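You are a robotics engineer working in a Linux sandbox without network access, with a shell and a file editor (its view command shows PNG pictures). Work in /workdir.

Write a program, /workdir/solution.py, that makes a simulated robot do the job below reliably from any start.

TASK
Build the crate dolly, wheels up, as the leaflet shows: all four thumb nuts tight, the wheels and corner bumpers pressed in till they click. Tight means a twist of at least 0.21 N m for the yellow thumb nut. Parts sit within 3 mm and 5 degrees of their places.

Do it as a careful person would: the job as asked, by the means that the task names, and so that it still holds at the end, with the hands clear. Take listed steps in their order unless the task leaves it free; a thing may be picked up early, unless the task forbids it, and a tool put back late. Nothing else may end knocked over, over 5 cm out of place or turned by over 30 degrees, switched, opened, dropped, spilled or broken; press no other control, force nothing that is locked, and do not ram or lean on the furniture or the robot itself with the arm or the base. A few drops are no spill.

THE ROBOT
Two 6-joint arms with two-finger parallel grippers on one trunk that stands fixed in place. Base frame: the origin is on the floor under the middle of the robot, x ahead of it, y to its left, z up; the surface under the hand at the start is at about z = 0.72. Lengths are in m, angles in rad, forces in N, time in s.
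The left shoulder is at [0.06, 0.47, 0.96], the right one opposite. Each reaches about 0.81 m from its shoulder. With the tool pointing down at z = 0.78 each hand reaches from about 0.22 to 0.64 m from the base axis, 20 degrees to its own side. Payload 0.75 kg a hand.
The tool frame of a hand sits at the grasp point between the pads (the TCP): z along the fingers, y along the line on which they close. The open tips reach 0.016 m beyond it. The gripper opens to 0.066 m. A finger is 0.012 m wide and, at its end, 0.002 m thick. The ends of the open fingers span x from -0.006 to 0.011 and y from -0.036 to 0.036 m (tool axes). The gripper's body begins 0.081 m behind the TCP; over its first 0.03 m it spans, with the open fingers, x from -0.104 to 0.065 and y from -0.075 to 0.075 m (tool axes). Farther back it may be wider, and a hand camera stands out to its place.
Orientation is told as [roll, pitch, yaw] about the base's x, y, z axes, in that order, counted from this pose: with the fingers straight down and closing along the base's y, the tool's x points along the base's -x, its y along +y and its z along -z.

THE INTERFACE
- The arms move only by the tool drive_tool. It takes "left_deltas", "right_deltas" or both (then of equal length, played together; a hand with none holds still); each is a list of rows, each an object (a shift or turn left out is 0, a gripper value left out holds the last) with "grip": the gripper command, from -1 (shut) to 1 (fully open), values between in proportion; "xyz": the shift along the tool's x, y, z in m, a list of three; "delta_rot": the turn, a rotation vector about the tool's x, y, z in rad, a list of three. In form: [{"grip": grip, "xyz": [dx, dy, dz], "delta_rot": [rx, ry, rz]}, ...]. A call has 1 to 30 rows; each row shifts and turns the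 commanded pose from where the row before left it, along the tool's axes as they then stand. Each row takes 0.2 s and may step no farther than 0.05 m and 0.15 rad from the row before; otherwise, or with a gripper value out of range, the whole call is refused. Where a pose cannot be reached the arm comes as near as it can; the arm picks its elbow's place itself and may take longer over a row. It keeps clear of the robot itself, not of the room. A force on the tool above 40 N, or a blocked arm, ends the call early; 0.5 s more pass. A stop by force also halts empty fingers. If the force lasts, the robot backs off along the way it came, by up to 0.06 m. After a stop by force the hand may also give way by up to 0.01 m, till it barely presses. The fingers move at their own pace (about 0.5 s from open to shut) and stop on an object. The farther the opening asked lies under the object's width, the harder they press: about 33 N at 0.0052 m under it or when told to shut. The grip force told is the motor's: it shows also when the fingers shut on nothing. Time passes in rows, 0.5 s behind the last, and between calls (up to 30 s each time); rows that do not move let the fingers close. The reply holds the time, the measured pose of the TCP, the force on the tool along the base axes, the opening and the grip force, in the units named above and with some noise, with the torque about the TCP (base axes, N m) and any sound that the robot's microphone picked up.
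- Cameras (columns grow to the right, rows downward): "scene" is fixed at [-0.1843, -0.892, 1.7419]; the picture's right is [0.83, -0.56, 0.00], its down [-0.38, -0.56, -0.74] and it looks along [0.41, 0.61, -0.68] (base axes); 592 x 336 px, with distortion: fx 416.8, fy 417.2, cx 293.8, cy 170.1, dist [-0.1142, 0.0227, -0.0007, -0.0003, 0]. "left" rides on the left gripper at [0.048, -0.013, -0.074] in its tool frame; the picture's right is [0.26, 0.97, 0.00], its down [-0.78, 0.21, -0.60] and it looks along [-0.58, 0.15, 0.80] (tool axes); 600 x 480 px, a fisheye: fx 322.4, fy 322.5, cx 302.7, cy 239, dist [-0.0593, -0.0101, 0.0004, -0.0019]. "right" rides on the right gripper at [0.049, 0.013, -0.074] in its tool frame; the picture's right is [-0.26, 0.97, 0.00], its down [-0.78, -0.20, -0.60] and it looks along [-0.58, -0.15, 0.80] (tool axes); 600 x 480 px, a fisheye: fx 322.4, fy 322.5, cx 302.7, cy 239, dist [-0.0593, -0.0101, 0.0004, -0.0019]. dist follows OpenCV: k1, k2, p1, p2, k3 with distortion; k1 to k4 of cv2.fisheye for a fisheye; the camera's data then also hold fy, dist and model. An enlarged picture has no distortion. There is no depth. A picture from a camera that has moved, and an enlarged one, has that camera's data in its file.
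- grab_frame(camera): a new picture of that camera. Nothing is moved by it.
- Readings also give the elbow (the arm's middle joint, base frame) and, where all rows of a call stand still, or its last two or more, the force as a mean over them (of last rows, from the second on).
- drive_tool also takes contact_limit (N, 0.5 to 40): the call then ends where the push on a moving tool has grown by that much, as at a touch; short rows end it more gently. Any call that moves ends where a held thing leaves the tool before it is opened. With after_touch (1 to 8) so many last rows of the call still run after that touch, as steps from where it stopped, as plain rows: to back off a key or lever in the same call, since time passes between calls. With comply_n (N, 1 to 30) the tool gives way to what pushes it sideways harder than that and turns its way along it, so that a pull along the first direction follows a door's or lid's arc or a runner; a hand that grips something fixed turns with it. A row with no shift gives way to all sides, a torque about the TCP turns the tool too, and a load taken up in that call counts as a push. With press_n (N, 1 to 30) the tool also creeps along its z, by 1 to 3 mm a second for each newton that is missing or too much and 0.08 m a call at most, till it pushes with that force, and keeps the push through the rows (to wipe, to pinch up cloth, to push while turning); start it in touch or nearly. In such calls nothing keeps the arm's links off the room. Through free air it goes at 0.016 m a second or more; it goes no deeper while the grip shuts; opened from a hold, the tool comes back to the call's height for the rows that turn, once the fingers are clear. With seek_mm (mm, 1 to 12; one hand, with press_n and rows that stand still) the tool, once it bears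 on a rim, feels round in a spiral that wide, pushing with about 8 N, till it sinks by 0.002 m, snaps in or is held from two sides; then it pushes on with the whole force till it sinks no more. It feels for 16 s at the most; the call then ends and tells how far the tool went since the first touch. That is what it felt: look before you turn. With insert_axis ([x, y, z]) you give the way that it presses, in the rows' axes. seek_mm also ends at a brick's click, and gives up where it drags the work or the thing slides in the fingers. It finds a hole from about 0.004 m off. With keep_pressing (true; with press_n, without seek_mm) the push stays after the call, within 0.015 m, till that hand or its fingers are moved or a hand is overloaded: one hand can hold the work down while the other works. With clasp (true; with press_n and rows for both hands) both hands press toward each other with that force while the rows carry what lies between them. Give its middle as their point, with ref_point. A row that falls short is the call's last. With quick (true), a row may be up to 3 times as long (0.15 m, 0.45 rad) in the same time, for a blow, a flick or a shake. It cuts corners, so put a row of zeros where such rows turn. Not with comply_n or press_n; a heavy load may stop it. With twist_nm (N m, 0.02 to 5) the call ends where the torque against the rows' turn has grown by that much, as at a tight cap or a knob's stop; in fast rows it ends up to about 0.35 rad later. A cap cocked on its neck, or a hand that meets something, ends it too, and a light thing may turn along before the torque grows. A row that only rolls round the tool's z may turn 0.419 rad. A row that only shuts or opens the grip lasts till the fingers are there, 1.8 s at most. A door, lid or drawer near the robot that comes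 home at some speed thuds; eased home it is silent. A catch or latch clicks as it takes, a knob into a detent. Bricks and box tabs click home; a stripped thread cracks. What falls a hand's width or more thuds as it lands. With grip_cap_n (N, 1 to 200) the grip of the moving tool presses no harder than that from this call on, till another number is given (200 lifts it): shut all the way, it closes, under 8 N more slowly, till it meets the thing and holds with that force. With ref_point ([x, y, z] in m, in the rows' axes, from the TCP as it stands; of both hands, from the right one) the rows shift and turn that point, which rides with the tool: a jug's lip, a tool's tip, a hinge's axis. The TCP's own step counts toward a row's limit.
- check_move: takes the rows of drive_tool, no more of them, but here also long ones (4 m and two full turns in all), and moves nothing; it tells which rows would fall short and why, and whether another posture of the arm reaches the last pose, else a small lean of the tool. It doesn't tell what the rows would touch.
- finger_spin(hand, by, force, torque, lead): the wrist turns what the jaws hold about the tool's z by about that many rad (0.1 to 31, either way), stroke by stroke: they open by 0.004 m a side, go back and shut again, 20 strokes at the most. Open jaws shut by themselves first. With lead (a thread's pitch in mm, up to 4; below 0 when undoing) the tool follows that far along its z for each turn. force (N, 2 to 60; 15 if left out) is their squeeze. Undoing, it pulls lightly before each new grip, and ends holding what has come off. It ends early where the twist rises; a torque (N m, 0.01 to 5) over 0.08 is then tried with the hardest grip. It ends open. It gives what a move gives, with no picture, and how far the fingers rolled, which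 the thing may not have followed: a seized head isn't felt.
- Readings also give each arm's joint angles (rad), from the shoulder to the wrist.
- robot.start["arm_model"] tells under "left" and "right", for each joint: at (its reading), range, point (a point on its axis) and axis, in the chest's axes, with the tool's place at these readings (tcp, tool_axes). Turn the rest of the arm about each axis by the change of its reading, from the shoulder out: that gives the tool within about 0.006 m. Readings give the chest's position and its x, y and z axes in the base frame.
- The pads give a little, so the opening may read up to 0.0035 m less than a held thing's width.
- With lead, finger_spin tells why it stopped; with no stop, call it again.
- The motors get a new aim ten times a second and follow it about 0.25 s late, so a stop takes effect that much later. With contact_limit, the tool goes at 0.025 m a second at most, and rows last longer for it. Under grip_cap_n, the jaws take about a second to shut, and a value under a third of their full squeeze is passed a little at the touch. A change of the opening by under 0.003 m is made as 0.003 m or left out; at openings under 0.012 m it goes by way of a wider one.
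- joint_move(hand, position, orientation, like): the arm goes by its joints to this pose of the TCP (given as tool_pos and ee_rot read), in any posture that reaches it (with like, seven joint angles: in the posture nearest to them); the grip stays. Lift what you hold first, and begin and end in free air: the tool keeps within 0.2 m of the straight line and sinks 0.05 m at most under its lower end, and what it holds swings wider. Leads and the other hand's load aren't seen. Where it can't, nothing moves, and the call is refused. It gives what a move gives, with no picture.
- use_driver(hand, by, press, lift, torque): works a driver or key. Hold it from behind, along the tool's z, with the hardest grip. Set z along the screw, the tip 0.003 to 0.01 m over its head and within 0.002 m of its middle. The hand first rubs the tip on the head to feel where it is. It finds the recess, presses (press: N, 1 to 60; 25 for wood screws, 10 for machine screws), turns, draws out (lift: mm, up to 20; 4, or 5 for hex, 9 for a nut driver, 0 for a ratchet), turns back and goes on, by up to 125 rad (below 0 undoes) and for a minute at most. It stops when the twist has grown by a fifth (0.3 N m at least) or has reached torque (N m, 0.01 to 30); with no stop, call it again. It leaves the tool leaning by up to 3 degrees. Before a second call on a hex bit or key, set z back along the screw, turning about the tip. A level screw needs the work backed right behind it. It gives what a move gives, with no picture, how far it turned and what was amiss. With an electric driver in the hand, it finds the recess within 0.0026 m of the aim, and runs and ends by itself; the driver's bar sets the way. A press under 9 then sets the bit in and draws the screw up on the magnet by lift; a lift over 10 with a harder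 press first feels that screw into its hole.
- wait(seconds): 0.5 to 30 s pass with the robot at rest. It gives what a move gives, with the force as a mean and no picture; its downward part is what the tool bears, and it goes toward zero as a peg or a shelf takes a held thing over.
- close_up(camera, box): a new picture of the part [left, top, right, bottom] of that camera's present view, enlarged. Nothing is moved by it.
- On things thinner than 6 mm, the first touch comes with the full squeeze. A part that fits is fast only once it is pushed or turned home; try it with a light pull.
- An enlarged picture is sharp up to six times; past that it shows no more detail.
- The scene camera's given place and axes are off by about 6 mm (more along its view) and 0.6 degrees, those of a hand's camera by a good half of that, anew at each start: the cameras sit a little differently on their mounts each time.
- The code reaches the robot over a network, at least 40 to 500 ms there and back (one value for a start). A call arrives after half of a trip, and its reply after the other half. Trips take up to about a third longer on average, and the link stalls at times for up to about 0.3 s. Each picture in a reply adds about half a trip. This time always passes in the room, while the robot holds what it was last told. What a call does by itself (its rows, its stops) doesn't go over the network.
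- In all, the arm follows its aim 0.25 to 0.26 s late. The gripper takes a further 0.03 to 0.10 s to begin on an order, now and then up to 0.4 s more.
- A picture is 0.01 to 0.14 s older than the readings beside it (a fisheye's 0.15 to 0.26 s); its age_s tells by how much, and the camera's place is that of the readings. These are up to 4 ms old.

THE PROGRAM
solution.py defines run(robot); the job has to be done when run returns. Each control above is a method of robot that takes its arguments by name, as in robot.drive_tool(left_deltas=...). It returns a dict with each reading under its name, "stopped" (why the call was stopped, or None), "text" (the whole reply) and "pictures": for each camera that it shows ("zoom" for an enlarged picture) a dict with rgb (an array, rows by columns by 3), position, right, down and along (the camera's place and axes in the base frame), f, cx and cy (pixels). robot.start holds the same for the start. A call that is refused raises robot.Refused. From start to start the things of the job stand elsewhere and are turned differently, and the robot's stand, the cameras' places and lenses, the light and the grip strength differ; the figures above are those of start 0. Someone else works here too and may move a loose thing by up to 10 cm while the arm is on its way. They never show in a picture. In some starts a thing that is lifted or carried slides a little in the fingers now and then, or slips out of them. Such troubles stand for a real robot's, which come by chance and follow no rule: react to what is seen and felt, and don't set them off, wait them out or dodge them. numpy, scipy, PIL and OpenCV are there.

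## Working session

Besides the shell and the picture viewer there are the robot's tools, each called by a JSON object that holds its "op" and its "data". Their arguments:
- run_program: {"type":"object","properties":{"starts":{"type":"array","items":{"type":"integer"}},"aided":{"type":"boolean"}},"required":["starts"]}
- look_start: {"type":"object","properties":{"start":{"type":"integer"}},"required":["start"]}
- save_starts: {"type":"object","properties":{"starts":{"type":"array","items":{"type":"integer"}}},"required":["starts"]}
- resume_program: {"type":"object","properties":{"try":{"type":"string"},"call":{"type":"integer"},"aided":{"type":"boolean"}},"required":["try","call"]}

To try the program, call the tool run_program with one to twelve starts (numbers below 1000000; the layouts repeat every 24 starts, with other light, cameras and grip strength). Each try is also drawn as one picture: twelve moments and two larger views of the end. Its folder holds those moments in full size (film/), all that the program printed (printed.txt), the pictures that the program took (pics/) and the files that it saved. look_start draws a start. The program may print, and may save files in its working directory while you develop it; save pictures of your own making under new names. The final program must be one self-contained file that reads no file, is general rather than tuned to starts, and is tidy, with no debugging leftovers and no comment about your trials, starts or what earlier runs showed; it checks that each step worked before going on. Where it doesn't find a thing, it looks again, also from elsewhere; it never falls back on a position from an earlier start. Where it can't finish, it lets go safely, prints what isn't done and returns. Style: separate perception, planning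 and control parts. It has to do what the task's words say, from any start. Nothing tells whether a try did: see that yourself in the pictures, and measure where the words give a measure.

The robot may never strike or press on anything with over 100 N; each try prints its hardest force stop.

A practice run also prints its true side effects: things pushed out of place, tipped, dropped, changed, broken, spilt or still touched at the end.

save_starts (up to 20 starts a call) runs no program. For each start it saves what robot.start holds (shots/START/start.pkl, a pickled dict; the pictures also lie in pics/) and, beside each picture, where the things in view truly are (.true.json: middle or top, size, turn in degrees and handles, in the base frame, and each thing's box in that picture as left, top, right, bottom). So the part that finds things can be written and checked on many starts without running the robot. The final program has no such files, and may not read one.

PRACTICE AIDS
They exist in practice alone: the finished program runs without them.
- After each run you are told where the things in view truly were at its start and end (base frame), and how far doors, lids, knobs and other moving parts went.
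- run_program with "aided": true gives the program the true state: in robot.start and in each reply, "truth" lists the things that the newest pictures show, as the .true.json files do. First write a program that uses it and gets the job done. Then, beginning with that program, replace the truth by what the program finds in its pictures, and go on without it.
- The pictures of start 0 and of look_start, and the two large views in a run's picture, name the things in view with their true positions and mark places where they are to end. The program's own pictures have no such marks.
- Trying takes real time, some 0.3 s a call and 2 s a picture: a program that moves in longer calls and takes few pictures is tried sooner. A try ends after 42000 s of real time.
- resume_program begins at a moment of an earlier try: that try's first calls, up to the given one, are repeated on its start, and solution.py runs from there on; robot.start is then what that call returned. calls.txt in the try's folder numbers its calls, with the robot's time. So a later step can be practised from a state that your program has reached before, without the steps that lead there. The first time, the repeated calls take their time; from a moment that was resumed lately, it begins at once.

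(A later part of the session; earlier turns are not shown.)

```bash
cd /workdir && cat src/p6_sight.py src/p4_belief.py
```

```text
from p0_base import *
from p1b_kit import *
from p3_view import *
from p4b_world import *
from p5_hand import *
from p7_room import PART_POINTS
# ======================================================================
# Perception: finding the deck and the parts
# ======================================================================

TABLE_LOW, TABLE_HIGH = np.array([0.225, -0.70]), np.array([0.80, 0.64])


def table_grid(cell, low=TABLE_LOW, high=TABLE_HIGH):
    xs, ys = np.meshgrid(np.arange(low[0], high[0], cell), np.arange(low[1], high[1], cell), indexing="ij")
    return np.stack([xs, ys, np.full_like(xs, MAT_TOP)], -1)


def find_deck(views):
    """The pose of the blue rectangle of the deck's size, and how well the views agree with it."""
    cell = 5 * MM
    grid = shifted_points(table_grid(cell, TABLE_LOW - 0.08), DECK_THICKNESS)
    votes, voters = np.zeros(grid.shape[:2]), np.zeros(grid.shape[:2])
    for view in views:
        pixels = view.project(grid)
        blue = view.sample(view.colour("blue"), pixels)
        seen = view.sees(grid.reshape(-1, 3)).reshape(blue.shape)
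        seen &= (blue > 0.5) | (view.sample(view.tone, pixels).mean(2) > 4.2)
        votes += seen * (2 * blue - 1)
        voters += seen
    votes = (votes / np.maximum(voters, 1)).astype(np.float32)
    around = table_grid(cell, (-0.3, -0.3), (0.3 + cell / 2,) * 2)
    found = []
    for yaw in np.arange(-30, 31, 3) * DEG:
        beyond = (np.abs(around @ about_z(yaw))[..., :2] - DECK_HALF).max(-1)
        pattern = np.where(beyond < 0, 1, np.where(beyond < 0.035, -1, 0)).astype(np.float32)
        match = cv2.filter2D(votes, -1, pattern / np.abs(pattern).sum(), borderType=cv2.BORDER_CONSTANT)
        found.append((match.max(), pose(grid.reshape(-1, 3)[match.argmax()], about_z(yaw))))
    return max(found, key=lambda item: item[0])


def shifted_points(points, rise):
    return points + rise * EZ


def resting(kind, tilts, turns, period=2 * math.pi, axis=EY):
    """Poses of a part that lies on the plane z = 0 with its middle over the origin."""
    points = SHAPES[kind].edges[:, :3]
    middle = (points.min(0) + points.max(0)) / 2
    poses = []
    for tilt in tilts:
        for yaw in np.arange(turns) * period / turns:
            axes = about_z(yaw) @ turn(axis * tilt * DEG)
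            poses.append(pose(np.r_[-(axes @ middle)[:2], -(points @ axes[2]).min()], axes))
    return poses


class Looks:
    """How to find one kind of part: its colour, the size and height of that patch, and the ways it may lie."""

    def __init__(self, colour, size, height, least, reach, blur, shown, level, leaning, fallen):
        self.colour, self.size, self.height, self.least = colour, size, height, least
        self.blur, self.shown = blur, shown
        self.level, self.leaning, self.fallen = level, leaning, fallen
        self.shifts = table_grid(0.9 * blur * MM, (-reach, -reach), (reach + MM,) * 2).reshape(-1, 3) * (1, 1, 0)


LOOKS = {
    "brace": Looks("light", 0.02, 0.014, 0.9, 0.12, 16, 0.45, resting("brace", [0], 24, math.pi), [],
                   resting("brace", [90], 24, math.pi)),
    "fork": Looks("brass", 0.018, 0.012, 0.25, 0.036, 4, 0.38, resting("fork", [0], 36), [],
                  resting("fork", [90, -90], 24) + resting("fork", [147], 24, axis=EX)),
    "nut": Looks("yellow", 0.013, 0.014, 0.3, 0.011, 4, 0.45, resting("nut", [0], 1), resting("nut", [36], 12),
                 resting("nut", [90], 10) + resting("nut", [180], 1)),
    "wheel": Looks("red", 0.015, 0.027, 0.1, 0.018, 4, 0.45,
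                   resting("wheel", [0], 1) + resting("wheel", [90], 12, math.pi), resting("wheel", [30], 10), []),
    "bumper": Looks("dark", 0.016, 0.013, 0.7, 0.011, 4, 0.6, resting("bumper", [0], 1), resting("bumper", [15], 8),
                    resting("bumper", [90], 10) + resting("bumper", [180], 1)),
}


def spreads(along, up, lean, yaw):
    return np.array([along * MM, along * MM, up * MM, lean, lean, yaw])


class Sight:
    """Takes pictures with the hands and keeps the belief and the world up to date with them."""

    SHOWN, GONE = 0.36, 0.2
    RANGE = 0.36

    def __init__(self, rig, world):
        self.rig, self.belief, self.world = rig, rig.belief, world
        self.calibrated = set()
        for side, hand in rig.hands.items():
            view = View(rig.robot.start["pictures"][side])
            hand.given_mount = hand.mount = inverse(read_pose(rig.robot.start, side)) @ view.frame

    def take(self, hand, picture=None):
        view = View(picture or self.rig.robot.grab_frame(camera=hand.side)["pictures"][hand.side])
        hand.note(view.frame @ inverse(hand.given_mount))
        self.place(hand, view)
        return view

    def place(self, hand, view):
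        tool = hand.tool
        view.frame, view.hand = tool @ hand.mount, hand
        view.blockers = finger_bodies(tool, hand.load.width if hand.load else hand.width, 2.5 * MM)

    def calibrate(self, view):
        """Find how the camera sits on its mount from where it shows the fingers."""
        hand = view.hand
        view.frame, view.blockers = hand.mount, []
        fit = fit_bodies(view, finger_bodies(np.eye(4), hand.width, -0.3 * MM), hand.mount[:3, 3],
                         spreads(3, 3, 0.004, 0.004))
        note("calibrate", hand.side, fit.support, fit.twist * 1000)  #D
        if fit.support > self.SHOWN:
            hand.mount = inverse(fit.motion) @ hand.mount
            self.calibrated.add(hand.side)
        self.place(hand, view)

    def anchor(self, view, name, doubt=3):
        """Fit the mat or the deck, and learn from it where it and the hand are."""
        seated = [part for part in self.world.parts if part.seat] if name == "deck" else []
        bodies = [self.world.body(name), *(self.world.body(part, weight=0.4) for part in seated)]
        others = self.world.bodies(2.5 * MM, without=(name, *seated))
        hand, pivot = view.hand, view.hand.tool[:3, 3]
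        fit = fit_bodies(view, bodies, pivot, np.linalg.cholesky(self.belief.spread(hand.side, name, pivot, doubt)), others)
        if fit.count < 40 or fit.support < self.SHOWN:
            note("  anchor", name, "FAILED", fit.support, fit.count) if fit.count >= 40 else None  #D
            return False
        used = self.belief.learn(hand.side, name, fit)  #D
        #R self.belief.learn(hand.side, name, fit)
        note("  anchor", name, fit.support, fit.count, fit.twist * 1000, "doubt %d" % used if used else "")  #D
        self.place(hand, view)
        return True

    def look(self, hand):
        view = self.take(hand)
        if hand.side not in self.calibrated and not hand.load:
            self.calibrate(view)
        view.shows_deck, view.shows_mat = self.anchor(view, "deck"), self.anchor(view, "mat")
        return view

    def look_at_deck(self, hand):
        """A look that must find the deck, even if it has been pushed a little."""
        view = self.look(hand)
        if not view.shows_deck:
            self.belief.loosen("deck", spreads(4, 1, 0.01, 0.03))
            if not self.anchor(view, "deck", doubt=8):
                self.world.deck_found = False
                raise Trouble("the deck is not where it was")
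        return view

    def refit(self, view, part, spread, frame=None):
        """The part's pose near the given or the known one, and the share of its outline that bears it out."""
        frame = self.world.frame(part) if frame is None else frame
        fit = fit_bodies(view, [Body(SHAPES[part.kind], frame)], carry(frame, MIDDLES[part.kind]), spread,
                         self.world.bodies(without=(part,)))
        note("  refit", part.kind, fit.support, fit.count, fit.twist * 1000)  #D
        show(view, part.kind, [Body(SHAPES[part.kind], fit.motion @ frame)], self.world.bodies(without=(part,)))  #D
        return fit.motion @ frame, fit.support * (fit.count > 15)

    def on_level_ground(self, kind, frame):
        points = carry(frame, PART_POINTS[kind])
        return np.ptp(self.world.ground(points)) < 1 * MM and not self.world.over_deck(points).any()

    def levelled(self, kind, frame):
        """The pose, put right if the part lies almost level on level ground."""
        for way in (EZ, -EZ, unit(frame[:3, 2] * (1, 1, 0)))[:3 if kind == "wheel" else 1]:
            if angle_between(frame[:3, 2], way) < 0.1:
                frame = twisted(frame, np.r_[0, 0, 0, turn_vector(turn_onto(frame[:3, 2], way))], carry(frame, MIDDLES[kind]))
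                gap = carry(frame, SHAPES[kind].edges[:, :3])[:, 2].min() - self.world.ground(frame[:3, 3])
                return shifted(frame, -gap * EZ) if abs(gap) < 5 * MM else frame
        return frame

    def locate(self, view, part, within):
        """Refit a loose part that the hand is to take; False if it is not there."""
        frame = self.world.frame(part)
        if self.on_level_ground(part.kind, frame) or part.kind == "brace":
            spread = spreads(within, 0.4 * within + 0.5, 0.01, 0.015 * within)
            frame, support = self.refit(view, part, spread, self.levelled(part.kind, frame))
        else:
            frame, support = self.refit(view, part, spreads(within, 0.5 * within + 0.5, 0.03 * within, 0.015 * within))
        if support < 0.8 * self.SHOWN:
            return False
        self.world.put(part, frame)
        return True

    def locate_load(self, view, within):
        """Refit the part in the hand, which can only have slid or swung between the pads."""
        hand, part = view.hand, view.hand.load
        axes = hand.tool[:3, :3]
        spread = np.zeros((6, 6))
        spread[:3, :3] = axes * np.array([within, 0.6, within]) * MM
        spread[3:, 3:] = axes * np.array([0.015, 0.025 * within, 0.012])
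        spread[:3, 3:] = np.cross(spread[3:, 3:].T, carry(self.world.frame(part), MIDDLES[part.kind]) - hand.tool[:3, 3]).T
        frame, support = self.refit(view, part, spread)
        if support > self.GONE:
            self.world.put(part, frame, hand.side)
        return support > self.GONE

    def share_seen(self, view, kind, frame, others):
        """How much of a part at this pose nothing hides."""
        return view.sees(carry(frame, SHAPES[kind].outline(carry(inverse(frame), view.eye))[0][::5]), others).mean()

    def patches(self, view, kind):
        """Places on the table that stand out in the colour of this kind of part."""
        looks, cell = LOOKS[kind], 4 * MM
        grid = table_grid(cell, np.maximum(TABLE_LOW, view.eye[:2] - 0.36), np.minimum(TABLE_HIGH, view.eye[:2] + 0.36))
        if min(grid.shape[:2]) < 3:
            return []
        grid[..., 2] = self.world.ground(grid) + looks.height
        seen = view.sees(grid.reshape(-1, 3)).reshape(grid.shape[:2]).astype(np.float32)
        colour = view.sample(view.colour(looks.colour), view.project(grid))
        inner, outer = (cv2.GaussianBlur(colour * seen, (0, 0), size) / (cv2.GaussianBlur(seen, (0, 0), size) + 1e-3)
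                        for size in (0.5 * looks.size / cell, 1.8 * looks.size / cell))
        contrast = (inner - outer) * seen
        peaks = (contrast > looks.least) & (contrast >= cv2.dilate(contrast, np.ones((9, 9), np.uint8)))
        peaks &= carry(inverse(self.world.mat), grid)[..., 0] < MAT_HALF[0] + 0.075
        return grid[peaks][np.argsort(-contrast[peaks])]

    def best_pose(self, view, kind, point, rests, others):
        """The best fit of a part that lies near the point in one of these ways."""
        looks, trials = LOOKS[kind], []
        ground = np.r_[point[:2], self.world.ground(point)]
        for rest in rests:
            frame = shifted(rest, ground)
            outline = Outline(view, [Body(SHAPES[kind], frame)], spacing=5.0)
            if len(outline) > 10:
                outline.thin_out(70, np.random.default_rng(0))
                shifts = view.project(outline.points[:, None] + looks.shifts) - outline.pixels[:, None]
                scores = outline.scores(shifts.astype(np.float32), looks.blur)
                trials.append((scores.max(), shifted(frame, looks.shifts[scores.argmax()])))
        best = (0.0, None)
        for _, frame in sorted(trials, key=lambda trial: -trial[0])[:3]:
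            rise, lean = (1.5, 0.03) if self.on_level_ground(kind, frame) else (4, 0.12)
            fit = fit_bodies(view, [Body(SHAPES[kind], frame)], carry(frame, MIDDLES[kind]),
                             spreads(0.8 * looks.blur, rise, lean, 0.1), others, search=kind == "brace")
            score = fit.support * min(1, 1.3 * self.share_seen(view, kind, fit.motion @ frame, others))
            best = max(best, (score, fit.motion @ frame), key=lambda item: item[0])
        return best

    def identify(self, view, kind, point, without, thorough):
        """The score and the pose of a part of this kind near the point."""
        looks = LOOKS[kind]
        others = [body for body in self.world.bodies(without=without) if distance(body.frame[:2, 3], point[:2]) < 0.3]
        best = self.best_pose(view, kind, point, looks.level, others)
        at_edge = self.world.over_mat(point, 0.03) and not self.world.over_mat(point, -0.03)
        for rests, wanted, handicap in ((looks.leaning, at_edge or thorough, 0.03), (looks.fallen, thorough, 0.07)):
            if wanted and 0.1 < best[0] < looks.shown + 0.25:
                score, frame = self.best_pose(view, kind, point, rests, others)
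                best = max(best, (score - handicap, frame), key=lambda item: item[0])
        return best

    def recheck(self, view, part):
        """Refit a loose part that should be in plain view, and forget it if it is not there."""
        frame = self.world.frame(part)
        if distance(frame[:3, 3], view.eye) > 0.8 * self.RANGE or not (view.shows_deck or view.shows_mat):
            return
        share = self.share_seen(view, part.kind, frame, self.world.bodies(without=(part,)))
        if share > 0.75:
            frame, support = self.refit(view, part, spreads(4, 1.5, 0.02, 0.04))
            if support < self.GONE:
                note("FORGET", part.kind, frame[:3, 3] * 1000)  #D
                self.world.forget(part)
            elif support * share > 0.85 * part.score:
                self.world.put(part, frame)
                part.score = max(part.score, support * share)

    def admit(self, kind, score, frame):
        """Add a part that was found, unless a surer one is in that place or there are enough surer ones."""
        world, new = self.world, Body(SHAPES[kind], frame)
        rivals = [part for part in world.parts if part.carrier in ("mat", "deck") and min(
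            new.distance(carry(world.frame(part), CORES[part.kind])).min(),
            world.body(part).distance(carry(frame, CORES[kind])).min()) < 0]
        if any(part.seat or part.score - LOOKS[part.kind].shown > score - LOOKS[kind].shown for part in rivals):
            return
        part = Part(kind, "mat", frame, score)
        world.put(part, frame)
        world.parts = [other for other in world.parts if other not in rivals] + [part]
        note("ADMIT", kind, score, frame[:3, 3] * 1000, "tilt %.0f" % (angle_between(frame[:3, 2], EZ) / DEG))  #D
        for seat in world.seats:
            if part.carrier == "deck" and seat.kind == kind and not seat.part and seat.holds(part.local):
                world.seat(part, seat, max(0, seat.misfit(part.local)[1]) * (kind == "nut"))

    def scan(self, view, kinds=KINDS[1:], thorough=False):
        """Bring the list of loose parts up to date with a view."""
        for part in self.world.loose():
            self.recheck(view, part)
        for kind in kinds:
            for point in self.patches(view, kind):
                unsure = [part for part in self.world.loose() if part.score < LOOKS[part.kind].shown + 0.12]
                known = self.world.bodies(5 * MM, without=(*unsure, "deck"))
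                if kind == "bumper":
                    known.append(Body(SHAPES["fixtures"], self.world.mat, 8 * MM))
                if distance(point, view.eye) < self.RANGE and view.sees(point[None], known)[0]:
                    score, frame = self.identify(view, kind, point, unsure, thorough)
                    if score > LOOKS[kind].shown and frame[0, 3] > TABLE_LOW[0] + 0.01:
                        self.admit(kind, score, frame)

    def place_deck_and_mat(self, pictures):
        """A first guess from the start's pictures: the deck on the mat, and the braces on their blocks."""
        views = [self.take(hand, pictures[side]) for side, hand in self.rig.hands.items()]
        deck = find_deck([*views, View(pictures["scene"])])[1]
        self.belief.place("deck", deck, spreads(15, 0.3, 0.001, 0.04))
        self.belief.place("mat", deck @ inverse(DECK_HOME), spreads(3, 0.3, 0.0005, 0.005))
        self.belief.tie("mat", "deck", (1, 1, 0, 0, 0, 1))
        for side in (1, -1):
            self.world.parts.append(Part("brace", "mat", pose((BLOCK_X, side * BRACE_HOME, BLOCK_HEIGHT)), 0.6))
from p0_base import *
from p2_kin import *
from p1b_kit import *
from p3_view import *
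# ======================================================================
# Perception: where the hands, the mat and the deck truly are
# ======================================================================

class Belief:
    """A Kalman filter over the errors of both arms' readings and the poses of the mat and deck.

    An arm's error is an offset of each joint, a give in proportion to its load,
    and a small rest that is forgotten as the joint moves on.
    """

    OFFSET = np.array([15, 15, 25, 25, 30, 25]) * 1e-3
    GIVE = np.array([0, 15, 15, 15, 15, 0]) * 1e-3
    REST = np.array([1.5, 1.5, 2, 2.5, 2.5, 2.5]) * 1e-3
    MEMORY = 0.4
    NUDGE = np.array([0.5, 0.5, 0.1, 0.3, 0.5, 2]) * 1e-3
    BLUR = np.array([0.15, 0.15, 0.15, 0.6, 0.6, 0.6]) * 1e-3

    def __init__(self, chains):
        self.chains = chains
        self.slots = {"left": slice(0, 18), "right": slice(18, 36), "mat": slice(36, 42), "deck": slice(42, 48)}
        self.errors = {side: np.zeros((3, 6)) for side in chains}
        self.angles = {}
        self.frames = {}
        self.covariance = np.diag(np.r_[np.tile(np.r_[self.OFFSET, self.GIVE, self.REST], 2), np.zeros(12)] ** 2)

    def weights(self, side, q):
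        return np.array([np.ones(6), self.chains[side].loads(q), np.ones(6)])

    def error(self, side, q):
        return (self.errors[side] * self.weights(side, q)).sum(0)

    def true_tool(self, side, q):
        return self.chains[side].forward(q + self.error(side, q))

    def reading_for(self, side, tool):
        """The joint readings at which the tool truly has this pose."""
        q = self.chains[side].solve(tool)
        return q - self.error(side, q)

    def follow(self, side, q):
        """Forget the rest of the error as far as the arm has moved."""
        kept = np.exp(-np.linalg.norm(q - self.angles.get(side, q)) / self.MEMORY)
        self.angles[side] = q
        rest = np.arange(48)[self.slots[side]][12:]
        self.errors[side][2] *= kept
        self.covariance[rest] *= kept
        self.covariance[:, rest] *= kept
        self.covariance[rest, rest] += (1 - kept ** 2) * self.REST ** 2

    def place(self, name, frame, spread):
        slot = self.slots[name]
        self.frames[name] = frame
        self.covariance[slot] = self.covariance[:, slot] = 0
        self.loosen(name, spread)

    def loosen(self, name, spread):
        slot = self.slots[name]
        self.covariance[slot, slot] += np.diag(np.square(spread))

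    def tie(self, name, leader, shares):
        """Make a thing's pose as unsure as that of another, and wrong in the same way."""
        own, other = self.slots[name], self.slots[leader]
        common = np.diag(shares) @ self.covariance[other, other]
        self.covariance[own, own] += common
        self.covariance[own, other] = self.covariance[other, own] = common

    def rates(self, side, name, pivot):
        """How the thing seems to move about the pivot, to the hand's camera, with each unknown."""
        q = self.angles[side]
        _, points, axes = self.chains[side].links(q)
        joints = np.vstack([np.cross(axes, pivot - points).T, axes.T])
        rates = np.zeros((6, 48))
        rates[:, self.slots[side]] = -np.hstack([joints * w for w in self.weights(side, q)])
        if name:
            own = np.eye(6)
            own[:3, 3:] = np.cross(np.eye(3), pivot - self.frames[name][:3, 3]).T
            rates[:, self.slots[name]] = own
        return rates

    def doubted(self, side, name, doubt):
        """The covariance, widened for an arm that has jumped or a deck that has been nudged."""
        extra = np.zeros(48)
        extra[self.slots[side]][12:] = self.REST
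        extra[self.slots["deck"]] = self.NUDGE * (name == "deck")
        return self.covariance + np.diag(np.square(doubt * extra))

    def spread(self, side, name, pivot, doubt=0):
        rates = self.rates(side, name, pivot)
        return rates @ self.doubted(side, name, doubt) @ rates.T + np.diag(self.BLUR ** 2)

    def learn(self, side, name, fit):
        """Take in what a fit tells, with as much doubt as its surprise calls for."""
        def likelihood(doubt):
            prior = self.spread(side, name, fit.pivot, doubt)
            mix = np.eye(6) + fit.information @ prior
            return fit.evidence @ prior @ np.linalg.solve(mix, fit.evidence) - np.linalg.slogdet(mix)[1]

        doubt = max((0, 1, 2, 4, 8), key=lambda d: likelihood(d) - 3 * math.log2(1 + d))
        rates = self.rates(side, name, fit.pivot)
        mix = np.eye(6) + fit.information @ self.spread(side, name, fit.pivot, doubt)
        self.covariance = self.doubted(side, name, doubt)
        gain = self.covariance @ rates.T @ np.linalg.inv(mix)
        step = gain @ fit.evidence
        self.covariance -= gain @ fit.information @ rates @ self.covariance
        self.covariance = (self.covariance + self.covariance.T) / 2
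        for key in self.errors:
            self.errors[key] += step[self.slots[key]].reshape(3, 6)
        for key in self.frames:
            self.frames[key] = twisted(self.frames[key], step[self.slots[key]])
        return doubt
```

```bash
cd /workdir && cat src/p9_work.py src/p10_job.py
```

```text
from p6_sight import *
from p8_plan import *
# ======================================================================
# Control: the skills
# ======================================================================

class Mover:
    """Takes the hands through free air, one at a time while the other waits at its side."""

    def __init__(self, rig, world):
        self.rig, self.world = rig, world

    def parking(self, hand):
        return tool_pose(0, 0, (0.3, math.copysign(0.5, hand.chain.shoulder[1]), 0.94))

    def park(self, hand):
        if not hand.parked:
            self.go(hand, self.parking(hand))
            hand.parked = True

    def go(self, hand, goal):
        relief, hand.parked = Relief(self.world), False
        tools = route(hand, hand.tool, goal, relief)
        if not tools:
            legs = route(hand, hand.tool, self.parking(hand), relief), route(hand, self.parking(hand), goal, relief)
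            if not all(legs):
                raise Trouble("there is no free way for the hand")
            tools = legs[0] + legs[1]
        hand.follow(tools, still=2)
        note("go", hand.side, len(tools), goal[:3, 3] * 1000, "lean %.0f" % (math.acos(-goal[2, 2]) / DEG), "q", hand.q * 10, "miss", hand.miss(goal) * 1000)  #D

    def travel(self, hand, goal):
        for other in self.rig.hands.values():
            if other is not hand:
                self.park(other)
        self.go(hand, goal)

    def rise(self, hand, height):
        hand.move(within_reach(hand.chain, shifted(hand.tool, height * EZ)), step=0.008, free=False)


class Skill:
    def __init__(self, rig, world, sight, mover):
        self.rig, self.world, self.sight, self.mover = rig, world, sight, mover

    def touched_deck(self):
        """The deck lies loose: it may have slid a little, or rocked on the blocks."""
        self.rig.belief.loosen("deck", spreads(0.7, 0.1, 0.002, 0.004))

    def verify(self, view, seat, rise):
        """The pose on the deck of the seat's part, which must show there at about this height."""
        frame, support = self.sight.refit(view, seat.part, spreads(1, 2, 0.015, 0.015),
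                                          self.world.deck @ shifted(seat.local, rise * EZ))
        local = inverse(self.world.deck) @ frame
        note("  verify", seat.kind, seat.name, np.array(seat.misfit(local)) * 1000)  #D
        if support < Sight.GONE or not seat.holds(local):
            self.world.forget(seat.part)
            raise Trouble(f"the {seat.name} {seat.kind} is not on its seat")
        return local


class Carrying(Skill):
    """Picks a part up and puts it on a seat or down at a spot."""

    ENTRIES = {"brace": STUD_HEIGHT, "fork": STUD_HEIGHT - BRACE_THICKNESS, "wheel": 17 * MM, "bumper": PEG_HEIGHT,
               "nut": STUD_HEIGHT - BRACE_THICKNESS - PLATE_THICKNESS}

    def run(self, step):
        self.pick(step.hand, step.part, step.grip, SYMMETRIES[step.part.kind][step.turn] @ step.grip.tool)
        if step.seat:
            self.insert(step.hand, step.seat)
        else:
            self.put_down(step.hand, step.spot)

    def pick(self, hand, part, grip, hold):
        def goal(rise=0.0):
            return shifted(self.world.frame(part) @ hold, rise * EZ)

        def find(within):
            if not self.sight.locate(self.sight.look(hand), part, within):
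                self.world.forget(part)
                raise Trouble(f"the {part.kind} is no longer there")
            if pose_costs(hand, goal()[None], grip.fingers, relief, slack=4 * MM)[0] == np.inf:
                raise Trouble(f"the {part.kind} lies otherwise than it seemed")

        relief = Relief(self.world, [part])
        hand.grip(grip.opening)
        self.mover.travel(hand, goal(HOVER))
        find(4)
        hand.move(goal(16 * MM), step=0.01)
        find(1.5)
        hand.settle(goal(12 * MM), within=1.2 * MM, weights=(1, 1, 0.4), tries=3)
        hand.move(goal(), step=0.004)
        hand.settle(goal(), within=1 * MM, tries=2)
        note("  at grip", hand.miss(goal()) * 1000)  #D
        hand.grip(0)
        note("  gripped", hand.width * 1000, hand.squeeze)  #D
        if not -4 * MM < hand.width - grip.width < 1.5 * MM:
            self.let_go(hand, grip.opening)
            part.score *= 0.8
            raise Trouble(f"the fingers did not close on the {part.kind}")
        self.world.put(part, self.world.frame(part), hand.side)
        part.local[:3, 3] -= EY * carry(part.local, MIDDLES[part.kind] * (0, 0, 1))[1]
        hand.load, part.width = part, grip.width
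        self.mover.rise(hand, 30 * MM)

    def let_go(self, hand, opening):
        hand.follow([hand.tool], still=0, free=False)
        hand.grip(opening)
        hand.load = None
        self.mover.rise(hand, 35 * MM)

    def turned_for(self, hand, carrier, local):
        """Of the poses of the load that look the same as this one, that which suits the hand best."""
        part = hand.load
        costs = grip_costs(hand, part.kind, self.world.carrier_frame(carrier) @ local, Relief(self.world),
                           [Grip(inverse(part.local), part.width)], slack=4 * MM)[0]
        if costs.min() == np.inf:
            raise Trouble(f"the {part.kind} cannot be put there as it is held")
        return local @ SYMMETRIES[part.kind][costs.argmin()]

    def sight_load(self, hand, carrier, within):
        view = self.sight.look_at_deck(hand) if carrier == "deck" else self.sight.look(hand)
        hand.check_load()
        if not self.sight.locate_load(view, within) and not self.sight.locate_load(view, 3 * within):
            note("LOAD NOT SEEN")  #D

    def approach(self, hand, carrier, local, entry):
        """Bring the load to just above its place; gives the tool's pose for any height over that."""
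        local = self.turned_for(hand, carrier, local)

        def goal(rise):
            return self.world.carrier_frame(carrier) @ shifted(local, rise * EZ) @ inverse(hand.load.local)

        self.mover.travel(hand, within_reach(hand.chain, goal(HOVER)))
        self.sight_load(hand, carrier, 3)
        if hand.chain.stretch(goal(entry)) > LONGEST + 5 * MM:
            raise Trouble(f"the {hand.load.kind} has slid too far in the hand")
        hand.move(goal(entry + 5 * MM), step=0.008)
        return goal

    def insert(self, hand, seat):
        part, entry = hand.load, self.ENTRIES[seat.kind]
        rest = UNFASTENED[seat.kind] * (seat.kind == "nut")
        goal = self.approach(hand, "deck", seat.local, entry)
        for attempt in range(3):
            self.sight_load(hand, "deck", 0.8)
            hand.settle(goal(entry + 2.5 * MM), within=0.6 * MM, turn_within=0.008, weights=(1, 1, 0.3), tries=6,
                        point=carry(part.local, (0, 0, 0)))
            note("  lined up", hand.miss(goal(entry + 2.5 * MM), carry(part.local, (0, 0, 0))) * 1000)  #D
            clicks = self.rig.clicks
            self.lower(hand, goal, seat, entry, rest)
            self.touched_deck()
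            self.sight_load(hand, "deck", 1.5)
            note("  down", np.array(seat.misfit(inverse(self.world.deck) @ self.world.frame(part))) * 1000, hand.force)  #D
            if seat.holds(inverse(self.world.deck) @ self.world.frame(part)):
                break
            hand.move(goal(entry + 6 * MM), step=0.005, free=False)
        else:
            raise Trouble(f"the {seat.name} {seat.kind} does not go on")
        self.world.seat(part, seat, rest)
        seat.done |= self.rig.clicks > clicks
        self.let_go(hand, min(part.width + 13 * MM, FULL_WIDTH))
        self.verify(self.sight.look_at_deck(hand), seat, rest)

    def lower(self, hand, goal, seat, entry, rest):
        """Go down in stages, and feel for the hole where the load does not follow."""
        def lag(rise):
            return (inverse(self.world.deck) @ self.world.frame(hand.load))[2, 3] - seat.local[2, 3] - rise

        for rise in np.linspace(entry, rest - 3 * MM, math.ceil((entry - rest) / (8 * MM)) + 1)[1:]:
            if lag(rise) > 0:
                hand.move(goal(rise), step=0.002, free=False)
            note("  lower", rise * 1000, "lag", lag(rise) * 1000, hand.force)  #D
            if lag(max(rise, rest)) > 3.5 * MM:
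                hand.seek(-self.world.deck[:3, 2])
                note("  SEEK", lag(rise) * 1000, hand.force)  #D
                if lag(max(rise, rest)) > 3.5 * MM:
                    return

    def put_down(self, hand, spot):
        part = hand.load
        goal = self.approach(hand, spot.carrier, spot.local, 5 * MM)
        hand.settle(goal(8 * MM), within=1.2 * MM, weights=(1, 1, 0.4), tries=3)
        hand.move(goal(-2 * MM), step=0.003, free=False)
        self.world.put(part, self.world.frame(part), spot.carrier)
        part.regrips += 1
        self.let_go(hand, min(part.width + 13 * MM, FULL_WIDTH))
        if not self.sight.locate(self.sight.look(hand), part, 3):
            self.world.forget(part)


class Screwing(Skill):
    """Runs a nut down with the wrist, stroke by stroke, till the wrist's lag shows the twist."""

    PITCH, OPENING = 1.25 * MM, 42 * MM
    ROLL = 2.4
    SEATED, TIGHT = 0.027, 0.044

    def run(self, step):
        hand, seat = step.hand, step.seat
        hand.grip(self.OPENING)
        self.mover.travel(hand, within_reach(hand.chain, shifted(self.tool(hand, seat, -self.ROLL), HOVER * EZ)))
        self.measure(hand, seat)
        hand.move(shifted(self.tool(hand, seat, -self.ROLL), 16 * MM * EZ), step=0.01)
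        height, stalls = self.measure(hand, seat), 0
        hand.move(self.tool(hand, seat, -self.ROLL), step=0.004)
        while stalls < 3:
            hand.settle(self.tool(hand, seat, -self.ROLL), within=0.9 * MM, tries=3)
            hand.grip(0)
            roll, tight = self.stroke(hand, seat, height)
            hand.grip(self.OPENING)
            self.touched_deck()
            if not tight:
                self.roll(hand, seat, roll, -self.ROLL, 0.14)
            before, height = height, self.measure(hand, seat)
            if tight:
                break
            stalls += before - height < 0.3 * self.PITCH
        self.mover.rise(hand, 35 * MM)
        if not tight or height > 1.2 * MM:
            raise Trouble(f"the {seat.name} nut does not run home")
        seat.done = True

    def measure(self, hand, seat):
        """How far the nut still is above its seat."""
        local = self.verify(self.sight.look_at_deck(hand), seat, seat.misfit(seat.part.local)[1])
        seat.part.local = shifted(seat.local, max(0, seat.misfit(local)[1]) * EZ)
        return seat.misfit(local)[1]

    def tool(self, hand, seat, roll, sunk=0.0):
        """The tool round the nut, with the last joint at this angle."""
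        frame = self.world.deck @ shifted(seat.part.local, -sunk * EZ)
        return frame @ spinning_pose((hand.chain.solve(frame @ spinning_pose(0))[5] - roll) / DEG)

    def roll(self, hand, seat, start, end, step, screwing=False, **options):
        rolls = np.linspace(start, end, math.ceil(abs(end - start) / step) + 1)[1:]
        sinks = screwing * ((rolls + self.ROLL) / (2 * math.pi) * self.PITCH + 0.5 * MM)
        hand.follow([self.tool(hand, seat, roll, sunk) for roll, sunk in zip(rolls, sinks)], free=False, **options)

    def stroke(self, hand, seat, height):
        """Turn on, in ever shorter steps towards the end; gives the joint's angle and whether the nut is tight."""
        roll, lag, since_seated = -self.ROLL, 0.0, 0.0
        free = (height - 0.7 * MM) / self.PITCH * 2 * math.pi
        while roll < self.ROLL or (since_seated and roll < self.ROLL + 0.45):
            step = 0.1 if since_seated else min(max(free - self.ROLL - roll, 0.3), self.ROLL - roll + 1e-6)
            self.roll(hand, seat, roll, roll + step, 0.14, screwing=True)
            roll, lag = roll + step, hand.chain.solve(hand.command)[5] - hand.q[5]
            since_seated += step * (lag > self.SEATED) if not since_seated else step
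            note("  turn %.2f lag %.0f Mz %.2f" % (roll, lag * 1000, hand.torque[2]), hand.force, hand.width * 1000)  #D
            if lag > self.TIGHT:
                return roll, True
            if lag < self.SEATED - 0.006:
                since_seated = 0.0
        return roll, False


class Pressing(Skill):
    """Presses a wheel or a bumper home with the fingertips till it clicks."""

    FORCES = (10, 17, 23, 28, 32, 36)
    MOST = 33

    def run(self, step):
        hand, seat = step.hand, step.seat

        def goal(rise):
            return self.world.deck @ pose(seat.local[:3, 3] + rise * EZ) @ step.tool

        hand.grip(PRESS_OPENINGS[seat.kind])
        self.mover.travel(hand, within_reach(hand.chain, goal(20 * MM)))
        self.verify(self.sight.look_at_deck(hand), seat, 0.0)
        hand.settle(goal(5 * MM), within=1 * MM, weights=(1, 1, 0.4), tries=4)
        hand.move(goal(0), step=0.003, free=False)
        clicks = self.rig.clicks
        for force in self.FORCES:
            hand.push(goal(0), -force * self.world.deck[:3, 2], (TIP_MIDDLE, 0, TIP))
            note("  press", force, hand.force, hand.torque, "miss", hand.miss(goal(0), (TIP_MIDDLE, 0, TIP)) * 1000, self.rig.clicks - clicks)  #D
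            if self.rig.clicks > clicks or hand.force[2] > self.MOST:
                break
        seat.done = self.rig.clicks > clicks
        hand.move(goal(0), step=0.01, free=False)
        self.touched_deck()
        self.mover.rise(hand, 25 * MM)
        if not seat.done:
            raise Trouble(f"the {seat.name} {seat.kind} has not clicked")


class Shifting(Skill):
    """Moves the deck with both hands by its near pegs, with that edge raised over the blocks."""

    TILT, PEG_WIDTH, OPENING = 0.11, 11.4 * MM, 30 * MM

    def run(self, step):
        world, hands = self.world, list(self.rig.hands.values())
        for hand in hands:
            self.mover.park(hand)
        for hand in hands:
            self.reach(hand)
        self.rig.grip(hands, 0)
        note("  pegs", [hand.width * 1000 for hand in hands])  #D
        holds = {hand: inverse(world.deck) @ hand.tool for hand in hands}
        start = self.station(holds)
        try:
            if any(abs(hand.width - self.PEG_WIDTH) > 3 * MM for hand in hands):
                raise Trouble("the fingers did not close on the pegs")
            self.lead(holds, lifted_deck(start, self.TILT), 0.004)
            self.lead(holds, lifted_deck(step.station, self.TILT), 0.006)
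            self.lead(holds, lifted_deck(2 * np.array(step.station) - self.station(holds), self.TILT), 0.002)
        finally:
            self.set_down(holds)

    def reach(self, hand):
        def goal(rise):
            return self.world.deck @ tool_pose(0, 8, (-PEG_X, math.copysign(PEG_Y, hand.chain.shoulder[1]), 2 * MM + rise))

        hand.grip(self.OPENING)
        self.mover.go(hand, within_reach(hand.chain, goal(HOVER)))
        self.sight.look_at_deck(hand)
        hand.move(goal(16 * MM), step=0.008)
        self.sight.look_at_deck(hand)
        hand.settle(goal(14 * MM), within=1.2 * MM, tries=3)
        hand.move(goal(0), step=0.004)
        hand.settle(goal(0), within=1 * MM, tries=2)

    def station(self, holds):
        """Where the deck is on the mat, by the hands that hold it."""
        return np.mean([(inverse(self.world.mat) @ hand.tool @ inverse(hold))[:2, 3] for hand, hold in holds.items()], axis=0)

    def lead(self, holds, local, step):
        frames = line(self.world.deck, self.world.mat @ local, step, 0.012)
        self.rig.belief.frames["deck"] = frames[-1]
        self.rig.drive({hand: hand.aims([frame @ hold for frame in frames]) for hand, hold in holds.items()})
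        note("  lead", self.station(holds) * 1000, [(hand.miss(frames[-1] @ hold) * 1000, hand.force) for hand, hold in holds.items()])  #D

    def set_down(self, holds):
        station = self.station(holds)
        resting = resting_deck(station)
        self.lead(holds, twisted(resting, np.r_[0, 0, -1 * MM, 0, 0, 0]), 0.004)
        self.rig.grip(holds, self.OPENING)
        self.rig.belief.place("deck", self.world.mat @ resting, spreads(3, 1, 0.012, 0.01))
        for hand in holds:
            self.mover.rise(hand, 50 * MM)
        for hand in holds:
            self.sight.look_at_deck(hand)
        note("  deck at", twist_between(resting, inverse(self.world.mat) @ self.world.deck) * 1000, "from", station * 1000)  #D
from p9_work import *
from devlog import checkpoint  #D
# ======================================================================
# The job
# ======================================================================

class Scout(Skill):
    """Looks over the table from above."""

    PLACES = [(0.02, 0.12), (None, 0.10), (None, 0.30), (None, 0.50), (0.04, 0.50), (0.02, 0.30), (0.17, 0.30), (0.18, 0.50)]

    def points(self, side):
        """Points to look at on one side: over the mat, beside it, and along the table's front."""
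        x, y = self.world.mat[:2, 3]
        sign = 1 if side == "left" else -1
        return [np.array([TABLE_LOW[0] + 0.1 if ahead is None else x + ahead, y + sign * aside, MAT_TOP])
                for ahead, aside in self.PLACES]

    def view(self, point, kinds=KINDS[1:], thorough=False, away=0.24, swing=0.0):
        for hand in sorted(self.rig.hands.values(), key=lambda hand: -hand.chain.shoulder[1] * (point[1] - self.world.mat[1, 3])):
            tool = viewpoint(hand, point, away, swing)
            if tool is not None:
                hand.grip(FULL_WIDTH) if hand.width < FULL_WIDTH - 3 * MM else None
                self.mover.travel(hand, tool)
                view = self.sight.look(hand)
                self.sight.scan(view, kinds, thorough)
                return view

    def survey(self):
        for side in ("right", "left"):
            for point in self.points(side):
                self.view(point)

    def search(self, kind, attempt):
        """Look for missing parts, first where one was seen last, and each time from another side."""
        points = self.points("left") + self.points("right") + [self.world.deck[:3, 3] + (x, y, 0) for x in (-0.06, 0.06) for y in (-0.1, 0.1)]
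        last = self.world.last_seen.get(kind)
        if last is not None:
            last = np.r_[last[:2], MAT_TOP]
            points = [last] + sorted(points, key=lambda point: distance(point, last))
        missing = self.world.missing(kind)
        for point in points:
            self.view(point, [kind], True, (0.22, 0.19, 0.26)[attempt % 3], (0.0, 0.9, -0.9)[attempt % 3])
            if self.world.missing(kind) < missing:
                return True
        return False

    def find_deck(self):
        views = [View(self.rig.robot.grab_frame(camera="scene")["pictures"]["scene"])]
        for side, hand in self.rig.hands.items():
            self.mover.travel(hand, viewpoint(hand, self.points(side)[0], 0.32))
            views.append(self.sight.take(hand))
        deck = find_deck(views)[1]
        station = (inverse(self.world.mat) @ deck)[:2, 3]
        resting = self.world.mat @ resting_deck(station)
        yaw = turn_vector(deck @ inverse(resting))[2]
        self.rig.belief.place("deck", twisted(resting, np.r_[0, 0, 0, 0, 0, yaw]), spreads(12, 1.5, 0.015, 0.04))
        self.world.deck_found = True
        self.sight.look_at_deck(hand)


class Job:
    MOST_TROUBLES = 40

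    def __init__(self, robot):
        self.rig = Rig(robot)
        self.world = World(self.rig.belief)
        self.sight = Sight(self.rig, self.world)
        self.mover = Mover(self.rig, self.world)
        self.planner = Planner(self.rig.hands, self.world)
        self.scout, self.carrying, self.screwing, self.pressing, self.shifting = (
            skill(self.rig, self.world, self.sight, self.mover) for skill in (Scout, Carrying, Screwing, Pressing, Shifting))
        self.searches = Counter()
        self.troubles = 0

    def begin(self):
        self.sight.place_deck_and_mat(self.rig.robot.start["pictures"])
        self.scout.survey()

    def build(self):
        while self.world.stages() and self.troubles < self.MOST_TROUBLES:
            checkpoint(self)  #D
            step = None
            try:
                if self.tidy_up() or self.find_missing():
                    continue
                step = self.planner.next_step(self.world.stages())
                note("STEP", describe(step))  #D
                if not step:
                    return
                self.skill_for(step).run(step)
            except Trouble as trouble:
                note("TROUBLE", trouble)  #D
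                self.troubles += 1
                if step:
                    self.planner.blame(step)

    def skill_for(self, step):
        if isinstance(step, Fasten):
            return self.screwing if step.seat.kind == "nut" else self.pressing
        return self.carrying if isinstance(step, Carry) else self.shifting

    def tidy_up(self):
        """Deal with what a failed step has left: a lost load, a lost deck, a load that is still held."""
        for hand in self.rig.hands.values():
            if hand.load and not hand.holds_load():
                self.world.forget(hand.load)
                hand.load = None
                return True
        if not self.world.deck_found:
            self.scout.find_deck()
            return True
        for hand in self.rig.hands.values():
            if hand.load:
                step = self.planner.spot_for_load(hand)
                if not step:
                    raise Trouble(f"there is no room to put the {hand.load.kind} down")
                self.carrying.put_down(hand, step.spot)
                return True
        return False

    def find_missing(self):
        """Look for parts that are not accounted for; for those of later steps only once."""
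        needed = self.world.stages()[0][0].kind
        for kind in KINDS:
            if self.world.missing(kind) > 0 and self.searches[kind] < (4 if kind == needed else 1):
                note("SEARCH", kind, self.searches[kind])  #D
                self.searches[kind] += 1
                if self.scout.search(kind, self.searches[kind] - 1):
                    self.searches[kind] = 0
                return True
        return False

    def finish(self):
        for hand in self.rig.hands.values():
            self.mover.park(hand)
        undone = [f"{seat.name} {seat.kind}" for seat in self.world.seats if not seat.done]
        print("Not done: " + ", ".join(undone) if undone else "The dolly is built.")


def describe(step):  #D
    if isinstance(step, Carry):  #D
        return "carry %s %s %s grip %d cost %.1f to %s" % (step.hand.side, step.part.kind, step.part.local[:3, 3] * 1000, GRIPS[step.part.kind].index(step.grip), step.cost, step.seat.name if step.seat else (step.spot.carrier, step.spot.local[:3, 3] * 1000))  #D
    return "fasten %s %s %s cost %.1f" % (step.hand.side, step.seat.kind, step.seat.name, step.cost) if isinstance(step, Fasten) else str(step)  #D


def run(robot):
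    cv2.setNumThreads(1)
    job = Job(robot)
    job.begin()
    job.build()
    job.finish()
```

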